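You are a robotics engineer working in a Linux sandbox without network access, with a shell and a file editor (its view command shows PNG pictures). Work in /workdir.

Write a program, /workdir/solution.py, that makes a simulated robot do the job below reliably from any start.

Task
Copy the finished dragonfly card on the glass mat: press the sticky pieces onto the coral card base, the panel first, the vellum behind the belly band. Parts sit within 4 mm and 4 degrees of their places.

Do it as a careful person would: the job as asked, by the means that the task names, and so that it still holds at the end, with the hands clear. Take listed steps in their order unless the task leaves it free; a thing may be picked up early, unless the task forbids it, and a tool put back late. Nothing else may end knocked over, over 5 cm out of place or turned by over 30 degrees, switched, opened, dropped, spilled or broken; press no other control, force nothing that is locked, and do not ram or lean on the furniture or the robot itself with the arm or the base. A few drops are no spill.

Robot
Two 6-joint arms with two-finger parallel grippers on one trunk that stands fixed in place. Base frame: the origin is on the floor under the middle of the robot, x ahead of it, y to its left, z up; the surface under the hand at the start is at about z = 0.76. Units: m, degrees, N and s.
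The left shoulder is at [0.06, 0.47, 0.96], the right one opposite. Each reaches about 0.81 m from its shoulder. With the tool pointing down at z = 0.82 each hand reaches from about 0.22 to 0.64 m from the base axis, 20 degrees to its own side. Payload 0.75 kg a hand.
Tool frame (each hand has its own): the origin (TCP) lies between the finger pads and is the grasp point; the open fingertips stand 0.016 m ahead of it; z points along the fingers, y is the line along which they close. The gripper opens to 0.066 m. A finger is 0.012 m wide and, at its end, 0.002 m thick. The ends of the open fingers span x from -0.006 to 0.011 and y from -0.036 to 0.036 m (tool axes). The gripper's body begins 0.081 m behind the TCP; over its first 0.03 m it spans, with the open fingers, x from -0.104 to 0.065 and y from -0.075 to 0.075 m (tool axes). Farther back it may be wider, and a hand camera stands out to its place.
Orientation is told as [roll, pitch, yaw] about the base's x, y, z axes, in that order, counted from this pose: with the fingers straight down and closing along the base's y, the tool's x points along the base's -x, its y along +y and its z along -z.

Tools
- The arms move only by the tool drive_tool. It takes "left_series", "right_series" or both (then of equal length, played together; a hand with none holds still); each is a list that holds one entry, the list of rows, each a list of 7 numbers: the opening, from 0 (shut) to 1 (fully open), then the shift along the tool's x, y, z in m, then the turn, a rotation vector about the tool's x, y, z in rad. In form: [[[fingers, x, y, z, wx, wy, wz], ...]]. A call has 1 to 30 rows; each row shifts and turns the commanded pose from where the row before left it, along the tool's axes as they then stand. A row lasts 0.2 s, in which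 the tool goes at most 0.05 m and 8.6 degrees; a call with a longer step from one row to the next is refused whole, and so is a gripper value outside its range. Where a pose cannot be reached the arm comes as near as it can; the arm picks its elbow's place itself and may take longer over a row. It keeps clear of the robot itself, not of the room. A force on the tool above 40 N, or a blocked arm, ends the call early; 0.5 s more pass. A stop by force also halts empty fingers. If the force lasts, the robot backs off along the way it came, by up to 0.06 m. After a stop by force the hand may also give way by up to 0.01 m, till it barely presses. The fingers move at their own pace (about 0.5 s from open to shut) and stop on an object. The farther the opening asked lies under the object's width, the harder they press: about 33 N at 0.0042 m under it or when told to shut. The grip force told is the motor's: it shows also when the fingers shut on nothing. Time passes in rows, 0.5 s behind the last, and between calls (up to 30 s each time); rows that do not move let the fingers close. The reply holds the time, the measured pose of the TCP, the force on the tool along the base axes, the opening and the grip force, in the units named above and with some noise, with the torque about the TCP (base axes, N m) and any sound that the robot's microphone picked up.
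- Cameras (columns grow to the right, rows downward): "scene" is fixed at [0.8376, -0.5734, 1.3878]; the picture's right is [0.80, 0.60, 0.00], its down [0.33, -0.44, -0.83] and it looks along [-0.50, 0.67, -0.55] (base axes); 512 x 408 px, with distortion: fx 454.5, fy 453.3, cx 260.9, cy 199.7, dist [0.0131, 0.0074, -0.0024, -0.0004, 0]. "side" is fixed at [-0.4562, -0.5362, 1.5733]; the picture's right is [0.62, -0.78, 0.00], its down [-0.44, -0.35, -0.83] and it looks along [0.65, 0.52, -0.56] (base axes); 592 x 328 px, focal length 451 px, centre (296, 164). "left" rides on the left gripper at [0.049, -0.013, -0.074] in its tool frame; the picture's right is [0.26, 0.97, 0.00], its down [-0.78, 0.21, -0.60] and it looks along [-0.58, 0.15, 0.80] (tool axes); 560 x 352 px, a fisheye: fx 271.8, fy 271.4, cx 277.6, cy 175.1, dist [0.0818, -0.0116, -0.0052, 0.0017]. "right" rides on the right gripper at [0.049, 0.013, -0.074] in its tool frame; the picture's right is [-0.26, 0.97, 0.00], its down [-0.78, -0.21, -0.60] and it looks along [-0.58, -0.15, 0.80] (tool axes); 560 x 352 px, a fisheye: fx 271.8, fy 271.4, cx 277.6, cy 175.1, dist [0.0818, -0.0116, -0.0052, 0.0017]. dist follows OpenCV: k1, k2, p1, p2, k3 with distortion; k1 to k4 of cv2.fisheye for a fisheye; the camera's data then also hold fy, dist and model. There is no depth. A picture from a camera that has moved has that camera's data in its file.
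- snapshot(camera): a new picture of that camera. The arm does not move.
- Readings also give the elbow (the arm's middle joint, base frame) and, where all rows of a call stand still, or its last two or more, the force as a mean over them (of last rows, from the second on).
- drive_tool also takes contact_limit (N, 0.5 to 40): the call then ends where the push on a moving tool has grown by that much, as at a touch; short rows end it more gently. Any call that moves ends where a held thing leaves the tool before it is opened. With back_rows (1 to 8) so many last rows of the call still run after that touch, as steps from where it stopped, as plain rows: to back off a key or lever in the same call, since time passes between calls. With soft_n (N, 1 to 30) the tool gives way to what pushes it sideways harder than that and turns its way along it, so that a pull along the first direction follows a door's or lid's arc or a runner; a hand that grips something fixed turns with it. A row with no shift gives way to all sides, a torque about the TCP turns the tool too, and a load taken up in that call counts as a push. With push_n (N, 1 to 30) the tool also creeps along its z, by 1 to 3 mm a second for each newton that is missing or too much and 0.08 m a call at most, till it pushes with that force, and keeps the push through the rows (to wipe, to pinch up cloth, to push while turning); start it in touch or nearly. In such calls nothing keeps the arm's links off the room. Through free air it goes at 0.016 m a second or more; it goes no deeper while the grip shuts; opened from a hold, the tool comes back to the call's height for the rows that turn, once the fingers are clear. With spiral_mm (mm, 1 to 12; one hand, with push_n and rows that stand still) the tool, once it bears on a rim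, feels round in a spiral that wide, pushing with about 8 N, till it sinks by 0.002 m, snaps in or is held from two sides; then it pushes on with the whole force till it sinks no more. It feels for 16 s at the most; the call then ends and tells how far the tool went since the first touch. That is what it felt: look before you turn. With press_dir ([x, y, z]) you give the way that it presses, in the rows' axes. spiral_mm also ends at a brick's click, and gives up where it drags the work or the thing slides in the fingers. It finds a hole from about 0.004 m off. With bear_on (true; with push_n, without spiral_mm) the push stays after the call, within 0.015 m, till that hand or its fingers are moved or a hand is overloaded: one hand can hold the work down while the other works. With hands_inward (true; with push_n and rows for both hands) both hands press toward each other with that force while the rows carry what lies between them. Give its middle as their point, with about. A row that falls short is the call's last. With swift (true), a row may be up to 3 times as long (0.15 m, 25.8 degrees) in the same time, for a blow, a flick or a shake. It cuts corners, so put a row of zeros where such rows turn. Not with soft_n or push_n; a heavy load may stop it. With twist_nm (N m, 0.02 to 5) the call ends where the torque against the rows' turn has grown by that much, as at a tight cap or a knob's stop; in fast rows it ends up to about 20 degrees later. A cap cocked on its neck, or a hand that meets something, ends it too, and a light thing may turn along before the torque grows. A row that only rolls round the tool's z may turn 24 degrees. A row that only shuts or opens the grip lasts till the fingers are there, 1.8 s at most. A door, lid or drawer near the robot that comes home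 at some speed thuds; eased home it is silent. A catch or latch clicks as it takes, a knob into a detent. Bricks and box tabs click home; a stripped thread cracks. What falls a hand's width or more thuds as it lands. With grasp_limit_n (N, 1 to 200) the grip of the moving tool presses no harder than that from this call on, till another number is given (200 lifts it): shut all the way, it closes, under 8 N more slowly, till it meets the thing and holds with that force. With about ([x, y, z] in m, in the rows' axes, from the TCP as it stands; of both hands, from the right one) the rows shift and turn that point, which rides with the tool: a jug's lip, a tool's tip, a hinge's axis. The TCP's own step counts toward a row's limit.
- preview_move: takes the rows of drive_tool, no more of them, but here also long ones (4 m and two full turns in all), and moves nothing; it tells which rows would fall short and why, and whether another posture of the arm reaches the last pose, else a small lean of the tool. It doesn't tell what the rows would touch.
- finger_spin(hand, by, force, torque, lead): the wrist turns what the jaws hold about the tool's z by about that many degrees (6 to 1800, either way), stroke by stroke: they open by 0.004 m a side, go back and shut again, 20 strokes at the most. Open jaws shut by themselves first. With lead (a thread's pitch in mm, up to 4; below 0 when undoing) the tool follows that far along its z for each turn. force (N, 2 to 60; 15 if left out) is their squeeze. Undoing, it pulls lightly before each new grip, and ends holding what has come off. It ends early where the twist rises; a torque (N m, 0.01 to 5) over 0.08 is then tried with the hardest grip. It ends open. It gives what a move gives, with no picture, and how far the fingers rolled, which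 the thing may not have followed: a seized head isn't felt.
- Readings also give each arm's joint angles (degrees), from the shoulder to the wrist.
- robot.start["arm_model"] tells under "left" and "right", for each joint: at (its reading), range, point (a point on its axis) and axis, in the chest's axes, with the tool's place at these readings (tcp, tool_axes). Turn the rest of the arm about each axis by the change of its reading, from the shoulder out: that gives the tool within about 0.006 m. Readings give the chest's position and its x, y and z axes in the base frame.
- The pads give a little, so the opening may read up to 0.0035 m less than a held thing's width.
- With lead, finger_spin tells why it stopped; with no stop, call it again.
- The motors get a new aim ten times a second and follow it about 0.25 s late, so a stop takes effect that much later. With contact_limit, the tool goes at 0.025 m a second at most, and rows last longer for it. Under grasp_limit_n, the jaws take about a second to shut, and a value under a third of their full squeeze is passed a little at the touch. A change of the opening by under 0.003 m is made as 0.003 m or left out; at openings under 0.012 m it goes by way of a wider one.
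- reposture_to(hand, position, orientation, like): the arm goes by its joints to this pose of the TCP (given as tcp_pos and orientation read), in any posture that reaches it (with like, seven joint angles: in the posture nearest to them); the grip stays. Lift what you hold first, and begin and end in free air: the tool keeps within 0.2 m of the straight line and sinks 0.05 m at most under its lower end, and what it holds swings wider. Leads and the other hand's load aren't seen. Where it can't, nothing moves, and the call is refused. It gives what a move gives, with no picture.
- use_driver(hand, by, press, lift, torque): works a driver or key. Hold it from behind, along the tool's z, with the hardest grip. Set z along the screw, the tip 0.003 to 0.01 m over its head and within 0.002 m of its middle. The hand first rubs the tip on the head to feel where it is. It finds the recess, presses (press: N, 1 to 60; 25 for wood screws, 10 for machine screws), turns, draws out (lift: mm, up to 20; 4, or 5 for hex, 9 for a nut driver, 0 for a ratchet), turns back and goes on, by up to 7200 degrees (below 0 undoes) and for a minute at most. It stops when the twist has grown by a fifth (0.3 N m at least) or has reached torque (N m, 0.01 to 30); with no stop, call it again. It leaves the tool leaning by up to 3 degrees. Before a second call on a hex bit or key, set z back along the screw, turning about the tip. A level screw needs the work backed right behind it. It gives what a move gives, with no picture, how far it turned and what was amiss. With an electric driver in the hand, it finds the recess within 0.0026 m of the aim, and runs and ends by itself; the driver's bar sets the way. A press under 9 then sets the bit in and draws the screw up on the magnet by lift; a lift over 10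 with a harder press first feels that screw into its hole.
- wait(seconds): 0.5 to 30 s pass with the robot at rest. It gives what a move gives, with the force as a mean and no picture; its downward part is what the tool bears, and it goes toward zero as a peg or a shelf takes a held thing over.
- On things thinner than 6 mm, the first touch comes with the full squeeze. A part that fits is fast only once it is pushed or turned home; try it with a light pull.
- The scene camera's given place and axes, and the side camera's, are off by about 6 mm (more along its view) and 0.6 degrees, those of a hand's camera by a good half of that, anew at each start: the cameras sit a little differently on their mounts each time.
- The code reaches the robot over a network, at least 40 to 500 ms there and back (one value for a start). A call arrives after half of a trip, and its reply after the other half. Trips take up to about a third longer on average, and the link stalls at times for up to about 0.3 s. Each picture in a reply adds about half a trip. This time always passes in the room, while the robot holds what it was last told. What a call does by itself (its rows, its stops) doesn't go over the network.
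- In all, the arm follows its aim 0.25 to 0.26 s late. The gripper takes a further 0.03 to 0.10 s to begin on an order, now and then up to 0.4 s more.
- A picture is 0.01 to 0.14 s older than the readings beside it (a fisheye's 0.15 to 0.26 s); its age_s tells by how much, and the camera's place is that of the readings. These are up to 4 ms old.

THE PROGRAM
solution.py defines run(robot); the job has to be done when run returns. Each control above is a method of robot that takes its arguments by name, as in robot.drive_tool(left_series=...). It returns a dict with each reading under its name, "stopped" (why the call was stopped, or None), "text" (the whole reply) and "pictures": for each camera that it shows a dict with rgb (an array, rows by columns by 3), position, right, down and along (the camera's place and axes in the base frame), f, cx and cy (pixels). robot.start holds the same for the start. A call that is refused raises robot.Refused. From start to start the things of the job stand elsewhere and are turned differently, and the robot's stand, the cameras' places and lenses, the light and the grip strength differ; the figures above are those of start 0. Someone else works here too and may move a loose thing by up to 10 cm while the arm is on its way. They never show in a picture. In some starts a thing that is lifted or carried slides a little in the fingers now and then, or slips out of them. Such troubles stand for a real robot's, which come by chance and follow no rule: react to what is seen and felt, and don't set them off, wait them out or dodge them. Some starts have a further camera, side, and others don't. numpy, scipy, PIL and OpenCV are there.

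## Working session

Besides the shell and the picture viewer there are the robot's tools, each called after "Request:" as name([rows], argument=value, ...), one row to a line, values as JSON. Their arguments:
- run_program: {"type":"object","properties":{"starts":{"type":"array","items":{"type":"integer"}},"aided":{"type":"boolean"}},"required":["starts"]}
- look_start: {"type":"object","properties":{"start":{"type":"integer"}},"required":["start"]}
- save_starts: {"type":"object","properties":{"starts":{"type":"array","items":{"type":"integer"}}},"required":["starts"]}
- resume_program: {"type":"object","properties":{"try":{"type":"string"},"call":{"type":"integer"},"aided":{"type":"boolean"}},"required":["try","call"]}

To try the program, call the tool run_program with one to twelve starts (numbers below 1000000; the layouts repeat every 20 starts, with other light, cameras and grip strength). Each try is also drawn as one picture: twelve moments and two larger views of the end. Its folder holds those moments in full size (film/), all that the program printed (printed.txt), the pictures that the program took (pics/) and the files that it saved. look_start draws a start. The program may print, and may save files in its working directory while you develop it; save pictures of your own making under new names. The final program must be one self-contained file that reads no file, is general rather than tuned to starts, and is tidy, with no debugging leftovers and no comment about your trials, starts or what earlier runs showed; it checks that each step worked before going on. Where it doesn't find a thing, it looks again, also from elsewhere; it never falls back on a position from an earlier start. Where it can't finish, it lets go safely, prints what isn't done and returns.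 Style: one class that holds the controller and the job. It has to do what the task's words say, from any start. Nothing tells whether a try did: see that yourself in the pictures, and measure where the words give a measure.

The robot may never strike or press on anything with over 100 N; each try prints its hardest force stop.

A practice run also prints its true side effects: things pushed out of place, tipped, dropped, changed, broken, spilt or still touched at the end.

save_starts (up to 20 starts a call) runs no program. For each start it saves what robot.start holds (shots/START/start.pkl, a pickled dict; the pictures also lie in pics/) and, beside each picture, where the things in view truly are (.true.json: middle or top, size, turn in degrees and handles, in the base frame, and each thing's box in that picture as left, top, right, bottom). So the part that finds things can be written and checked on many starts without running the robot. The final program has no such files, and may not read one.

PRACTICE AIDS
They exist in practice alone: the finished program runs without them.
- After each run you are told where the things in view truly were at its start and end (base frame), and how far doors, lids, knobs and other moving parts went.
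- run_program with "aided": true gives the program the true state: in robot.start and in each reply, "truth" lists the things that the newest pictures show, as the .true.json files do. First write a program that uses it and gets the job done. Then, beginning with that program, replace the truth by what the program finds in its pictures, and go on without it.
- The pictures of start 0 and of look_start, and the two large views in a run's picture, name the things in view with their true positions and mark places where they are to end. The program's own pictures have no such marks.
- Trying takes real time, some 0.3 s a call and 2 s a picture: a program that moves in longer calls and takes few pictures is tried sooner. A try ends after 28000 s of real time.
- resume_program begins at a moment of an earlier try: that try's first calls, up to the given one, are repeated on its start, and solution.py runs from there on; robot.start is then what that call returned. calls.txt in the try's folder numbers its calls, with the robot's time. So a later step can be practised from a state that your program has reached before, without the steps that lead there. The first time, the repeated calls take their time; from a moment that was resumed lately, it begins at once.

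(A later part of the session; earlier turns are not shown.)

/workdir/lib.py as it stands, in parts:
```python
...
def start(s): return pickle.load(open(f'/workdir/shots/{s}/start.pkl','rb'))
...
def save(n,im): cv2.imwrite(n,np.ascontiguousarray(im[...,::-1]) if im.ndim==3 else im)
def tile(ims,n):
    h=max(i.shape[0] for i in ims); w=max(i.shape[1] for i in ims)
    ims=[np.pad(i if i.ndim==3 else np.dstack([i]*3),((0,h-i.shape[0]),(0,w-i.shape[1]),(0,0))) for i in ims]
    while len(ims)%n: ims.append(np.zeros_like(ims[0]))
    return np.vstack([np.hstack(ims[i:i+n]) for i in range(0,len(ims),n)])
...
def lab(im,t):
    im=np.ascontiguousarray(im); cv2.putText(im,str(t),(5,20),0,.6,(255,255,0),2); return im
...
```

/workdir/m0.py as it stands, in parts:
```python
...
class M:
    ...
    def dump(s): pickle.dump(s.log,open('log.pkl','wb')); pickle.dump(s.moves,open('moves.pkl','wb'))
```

View /workdir/v/a.png

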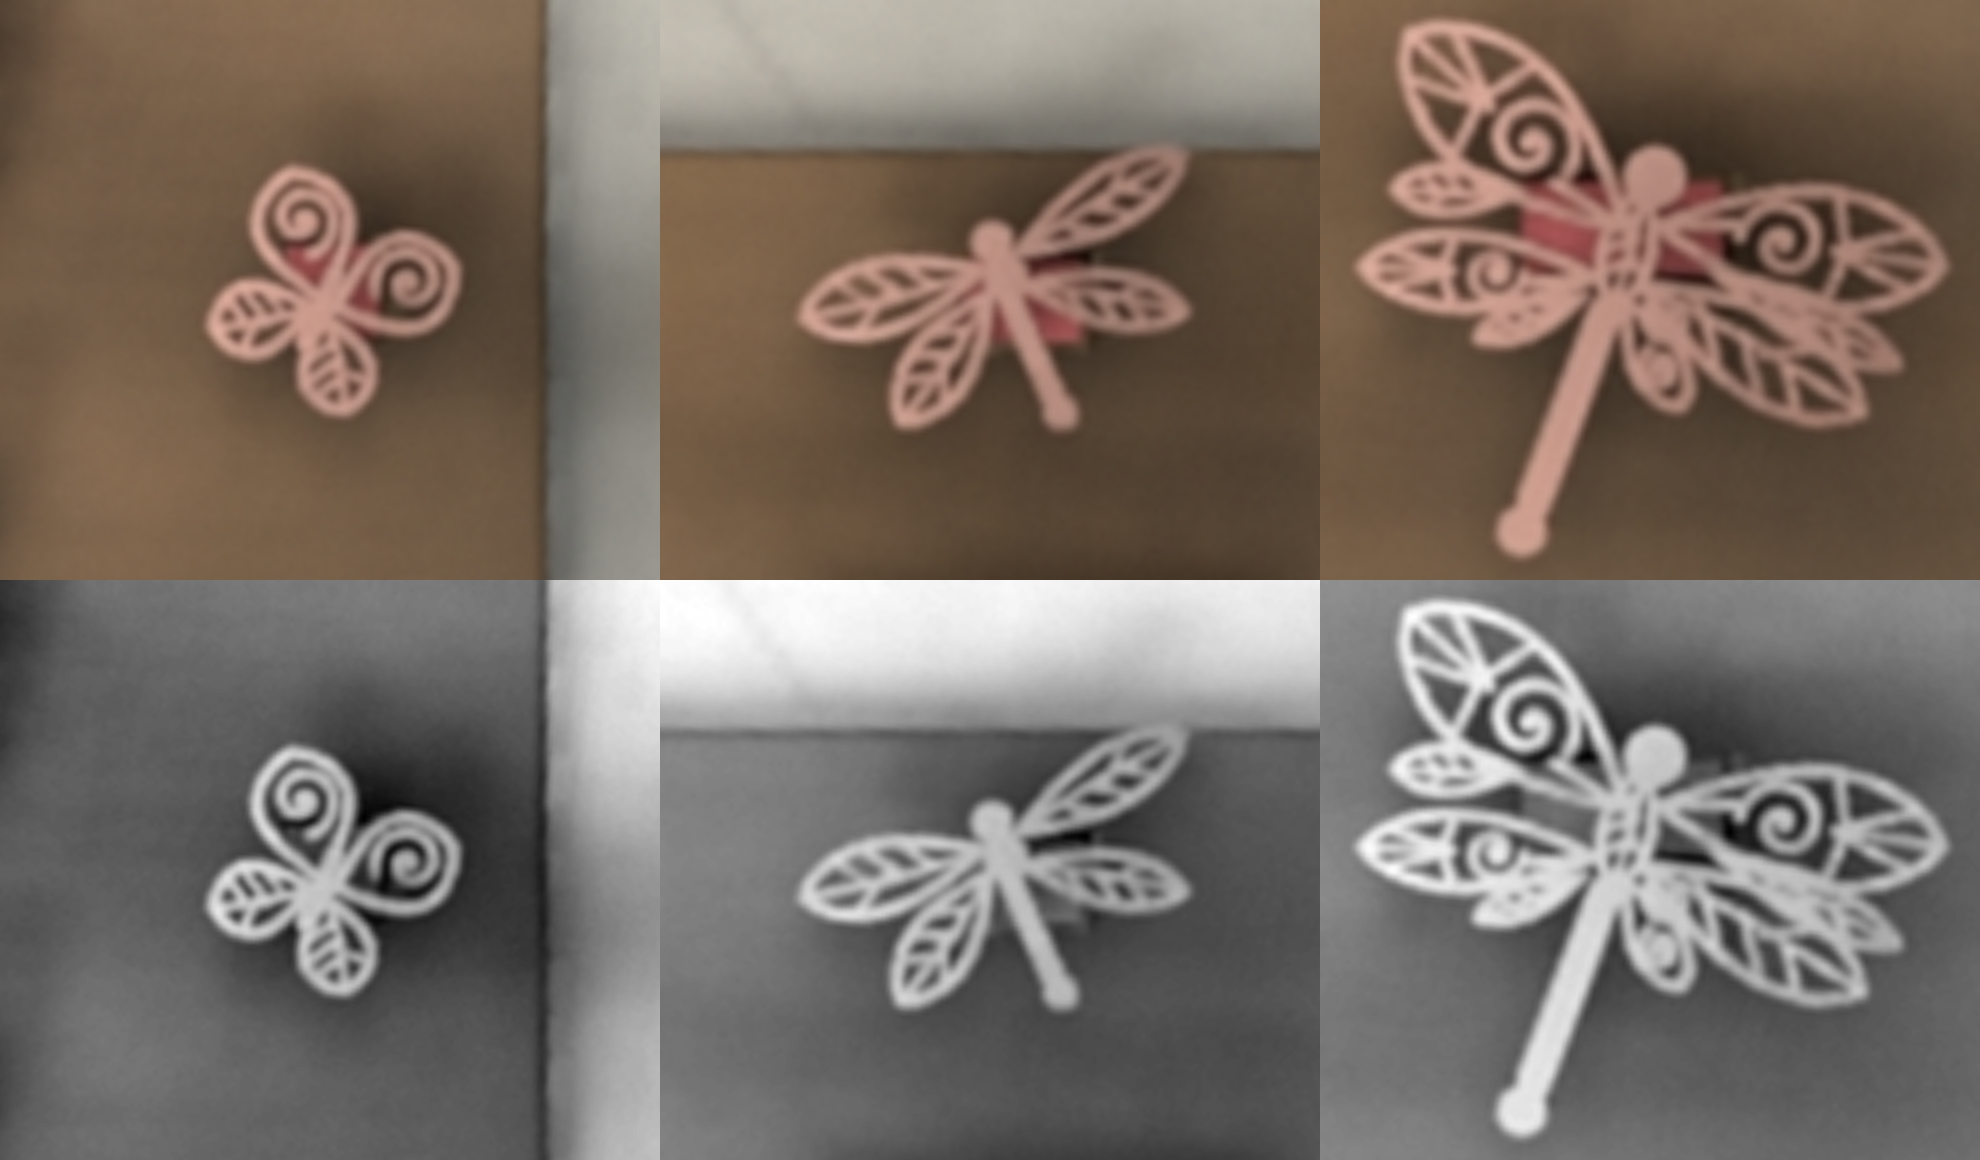

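```bash
cd /workdir && cat > t8.py <<'EOF'
from t6 import *
O,TP=pickle.load(open('v/O.pkl','rb'))
out=[]
for name,im in TP.items():
    f=im.astype(np.float32); g=f[...,1]; rg=f[...,0]-g
    hi=cv2.GaussianBlur(cv2.dilate(np.where(rg>40,g,0).astype(np.float32),np.ones((51,51))),(0,0),8); lo=cv2.GaussianBlur(cv2.erode(g,np.ones((31,31))),(0,0),8)
    m=(g>np.maximum((hi+lo)/2,100))&(rg>28)&(hi>125)
    m=ni.binary_fill_holes(cv2.morphologyEx(m.astype(np.uint8),cv2.MORPH_CLOSE,cv2.getStructuringElement(cv2.MORPH_ELLIPSE,(13,13))))
    m=cv2.GaussianBlur(m.astype(np.float32),(0,0),3)>.5
    C=max(cv2.findContours(m.astype(np.uint8),cv2.RETR_EXTERNAL,cv2.CHAIN_APPROX_NONE)[0],key=cv2.contourArea)
    P=cv2.approxPolyDP(C,3.2,True)[:,0]
    Q=np.c_[P[:,0]-349.5,349.5-P[:,1]]*.1
    if cv2.contourArea(np.float32(Q),True)<0: Q=Q[::-1]
    print(name,len(Q),Q.min(0),Q.max(0),(Q.min(0)+Q.max(0))/2); O[name]=Q
    im=im.copy(); cv2.polylines(im,[P],True,(0,255,0),1); out.append(im[60:640,20:680])
save('v/a.png',tile(out,3)); pickle.dump((O,TP),open('v/O.pkl','wb'))
EOF
python t8.py
```

```text
butterfly 47 [-12.15 -12.55] [12.15 12.25] [ 0.   -0.15]
small 48 [-18.95 -13.75] [10.15  6.65] [-4.4  -3.55]
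large 71 [-29.15 -26.55] [17.95 26.85] [-5.6   0.15]
```

View /workdir/v/a.png

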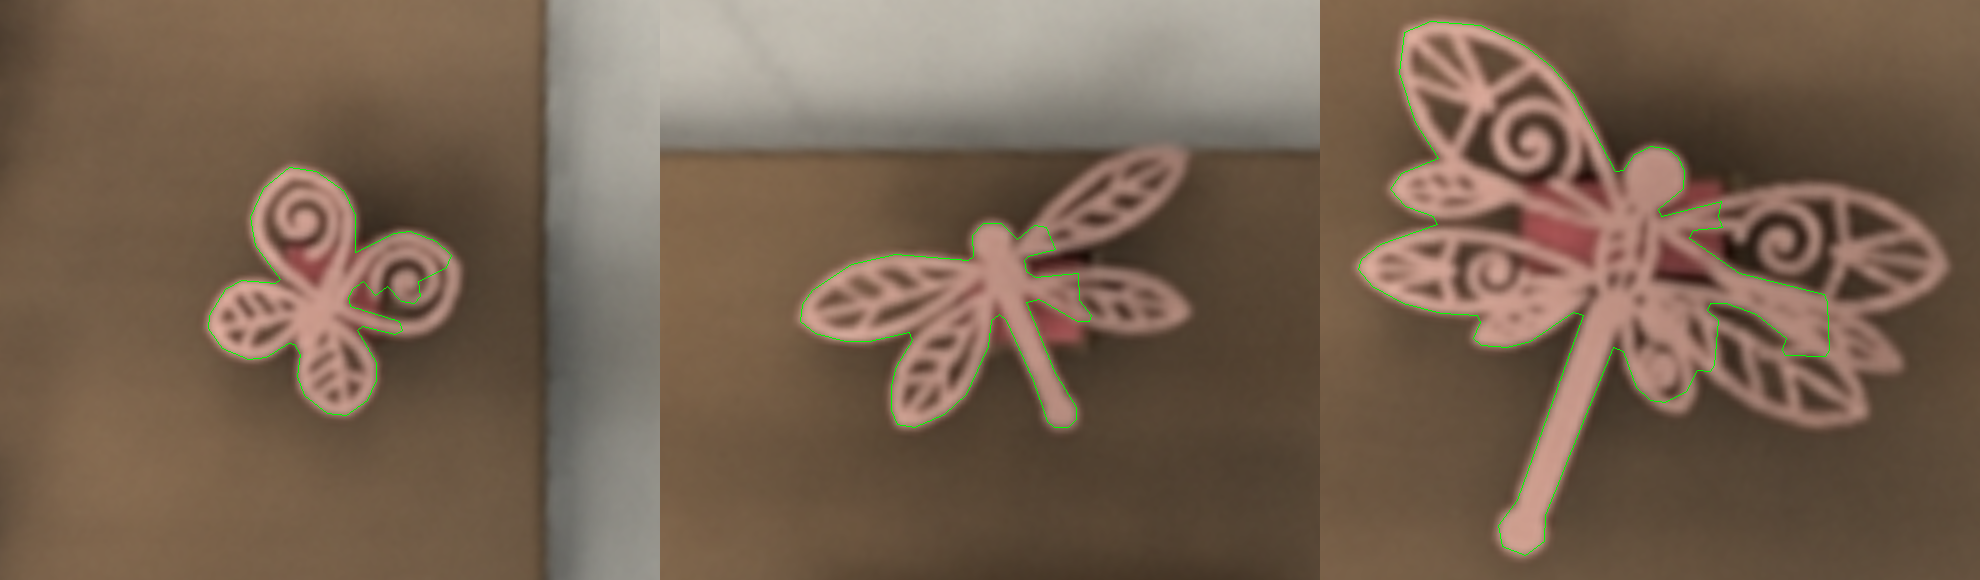

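```bash
cd /workdir && cat > t8.py <<'EOF'
from t6 import *
O,TP=pickle.load(open('v/O.pkl','rb'))
out=[]
for name,im in TP.items():
    f=cv2.GaussianBlur(im.astype(np.float32),(0,0),1); g=f[...,1]; rg=f[...,0]-g
    hi=cv2.GaussianBlur(cv2.dilate(np.where(rg>28,g,0).astype(np.float32),np.ones((41,41))),(0,0),5); lo=cv2.GaussianBlur(cv2.erode(g,np.ones((31,31))),(0,0),8)
    m=(g>np.maximum((hi+lo)/2,lo+16))&(rg>15)&(hi-lo>32)&(rg<g*.62)
    if name=='butterfly': m[:,520:]=0
    m=ni.binary_fill_holes(cv2.morphologyEx(m.astype(np.uint8),cv2.MORPH_CLOSE,cv2.getStructuringElement(cv2.MORPH_ELLIPSE,(13,13))))
    m=cv2.GaussianBlur(m.astype(np.float32),(0,0),3)>.5
    C=max(cv2.findContours(m.astype(np.uint8),cv2.RETR_EXTERNAL,cv2.CHAIN_APPROX_NONE)[0],key=cv2.contourArea)
    P=cv2.approxPolyDP(C,3.2,True)[:,0]
    Q=np.c_[P[:,0]-349.5,349.5-P[:,1]]*.1
    if cv2.contourArea(np.float32(Q),True)<0: Q=Q[::-1]
    print(name,len(Q),Q.min(0),Q.max(0),(Q.min(0)+Q.max(0))/2); O[name]=Q
    im=im.copy(); cv2.polylines(im,[P],True,(0,255,0),1); out.append(im[60:640,20:680])
save('v/a.png',tile(out,3)); pickle.dump((O,TP),open('v/O.pkl','wb'))
EOF
python t8.py
```

```text
butterfly 38 [-12.15 -12.55] [12.95 12.25] [ 0.4  -0.15]
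small 56 [-18.95 -13.75] [19.85 14.45] [0.45 0.35]
large 75 [-28.95 -26.55] [29.65 26.85] [0.35 0.15]
```

View /workdir/v/a.png

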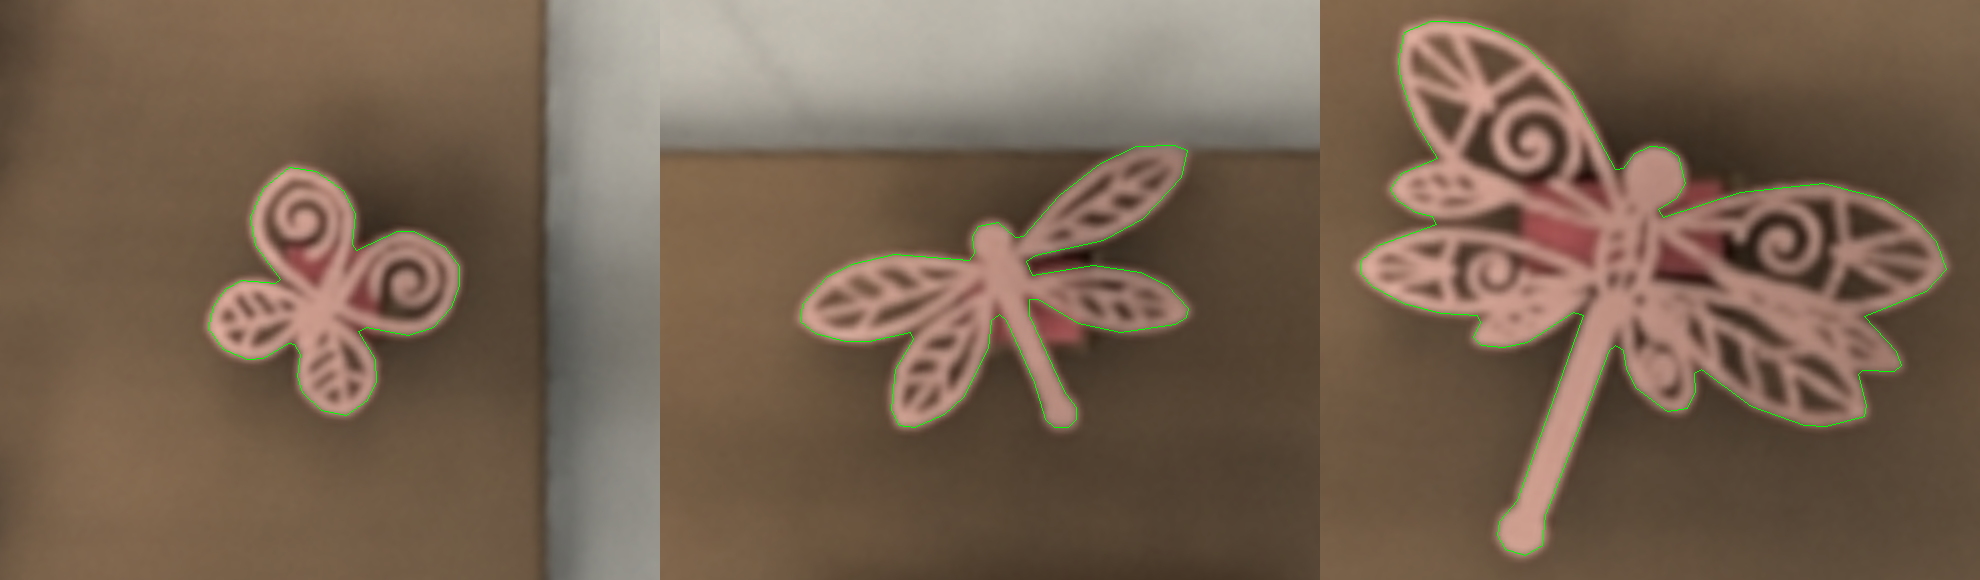

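```bash
cd /workdir && cat > t9.py <<'EOF'
from fit import *
ims=[]
for s in range(20):
    st=start(s); p=st['pictures']['right']; f=p['rgb']
    fin=np.vstack([f[200:300,440:470].reshape(-1,3),f[250:340,140:160].reshape(-1,3)])
    print(s,np.percentile(fin,[50,95],axis=0).ravel(),np.percentile(f.reshape(-1,3),[90],axis=0).ravel())
    ims.append(lab(cv2.resize(f,None,fx=.6,fy=.6,interpolation=cv2.INTER_AREA),s))
save('v/a.png',tile(ims,5))
O,TP=pickle.load(open('v/O.pkl','rb'))
for n,Q in O.items():
    Q=Q-(Q.min(0)+Q.max(0))/2
    print(n,' '.join('%d,%d'%tuple(np.round(q*10)) for q in Q))
EOF
python t9.py
```

```text
0 [ 24.  24.  22. 160. 156. 150.] [208. 198. 187.]
1 [35. 33. 32. 48. 46. 44.] [255. 253. 248.]
2 [27. 26. 25. 38. 37. 36.] [221. 213. 207.]
3 [28. 27. 26. 43. 42. 41.] [246. 245. 237.]
4 [39. 36. 33. 58. 53. 49.] [250. 236. 226.]
5 [41. 38. 35. 55. 50. 46.] [255. 252. 242.]
6 [36. 35. 33. 49. 48. 45.] [247. 242. 235.]
7 [29. 27. 25. 43. 40. 36.] [234. 220. 204.]
8 [ 26.  25.  23. 118. 116. 112.] [209. 203. 196.]
9 [22. 23. 23. 36. 37. 38.] [205. 207. 207.]
10 [37.   35.   33.   69.05 56.   52.05] [252. 242. 234.]
11 [ 33.    33.    34.   121.05 115.05 118.1 ] [202.  202.1 205. ]
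12 [34. 34. 33. 42. 42. 43.] [237. 226. 226.]
13 [27. 26. 24. 37. 36. 34.] [193. 190. 182.]
14 [22. 22. 21. 31. 30. 28.] [194. 192. 182.]
15 [31. 31. 30. 41. 40. 39.] [237. 231. 228.]
16 [39. 40. 39. 51. 53. 51.] [252. 255. 254.]
17 [25. 24. 23. 36. 34. 33.] [198. 188. 180.]
18 [26. 25. 23. 36. 35. 32.] [218. 210. 200.]
19 [ 27.  26.  26. 176. 174. 171.] [197. 189. 185.]
butterfly -44,124 -70,103 -84,74 -78,46 -54,12 -59,8 -92,11 -109,2 -120,-15 -126,-37 -110,-58 -86,-68 -70,-67 -46,-52 -40,-53 -34,-63 -36,-85 -32,-101 -13,-119 12,-124 34,-109 42,-90 41,-68 24,-40 32,-36 74,-44 100,-36 118,-16 126,6 126,25 112,44 80,60 64,60 22,41 18,47 22,78 10,100 -18,120
small 193,136 180,141 142,140 106,123 65,91 29,50 21,49 4,64 -16,60 -22,50 -20,33 -25,26 -100,32 -143,22 -168,9 -192,-18 -194,-35 -179,-47 -149,-55 -125,-55 -84,-46 -81,-53 -99,-83 -103,-123 -95,-139 -80,-141 -50,-128 -30,-110 -6,-62 -3,-34 5,-28 12,-34 40,-96 51,-133 60,-141 74,-141 82,-133 82,-121 70,-105 35,-29 35,-13 44,-13 84,-37 126,-46 181,-38 192,-31 194,-22 173,1 146,14 99,21 38,11 32,25 41,31 109,46 149,68 187,109
large -249,256 -255,228 -253,209 -238,166 -216,130 -252,115 -263,99 -256,88 -238,76 -221,72 -217,64 -275,43 -293,27 -293,15 -281,2 -250,-15 -212,-25 -176,-27 -173,-34 -180,-49 -172,-57 -150,-59 -126,-54 -80,-24 -70,-27 -136,-212 -154,-233 -156,-247 -148,-261 -128,-267 -111,-257 -108,-227 -44,-62 -38,-57 -30,-62 -27,-81 -17,-100 14,-123 34,-120 42,-104 41,-85 48,-81 98,-118 151,-137 173,-138 211,-128 213,-117 205,-86 209,-82 241,-83 248,-77 243,-63 211,-28 273,-3 293,19 283,47 265,67 231,89 170,105 87,96 10,71 5,79 23,90 32,105 25,132 11,141 -3,142 -19,135 -30,120 -38,119 -82,198 -126,241 -153,256 -187,266 -223,267
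```

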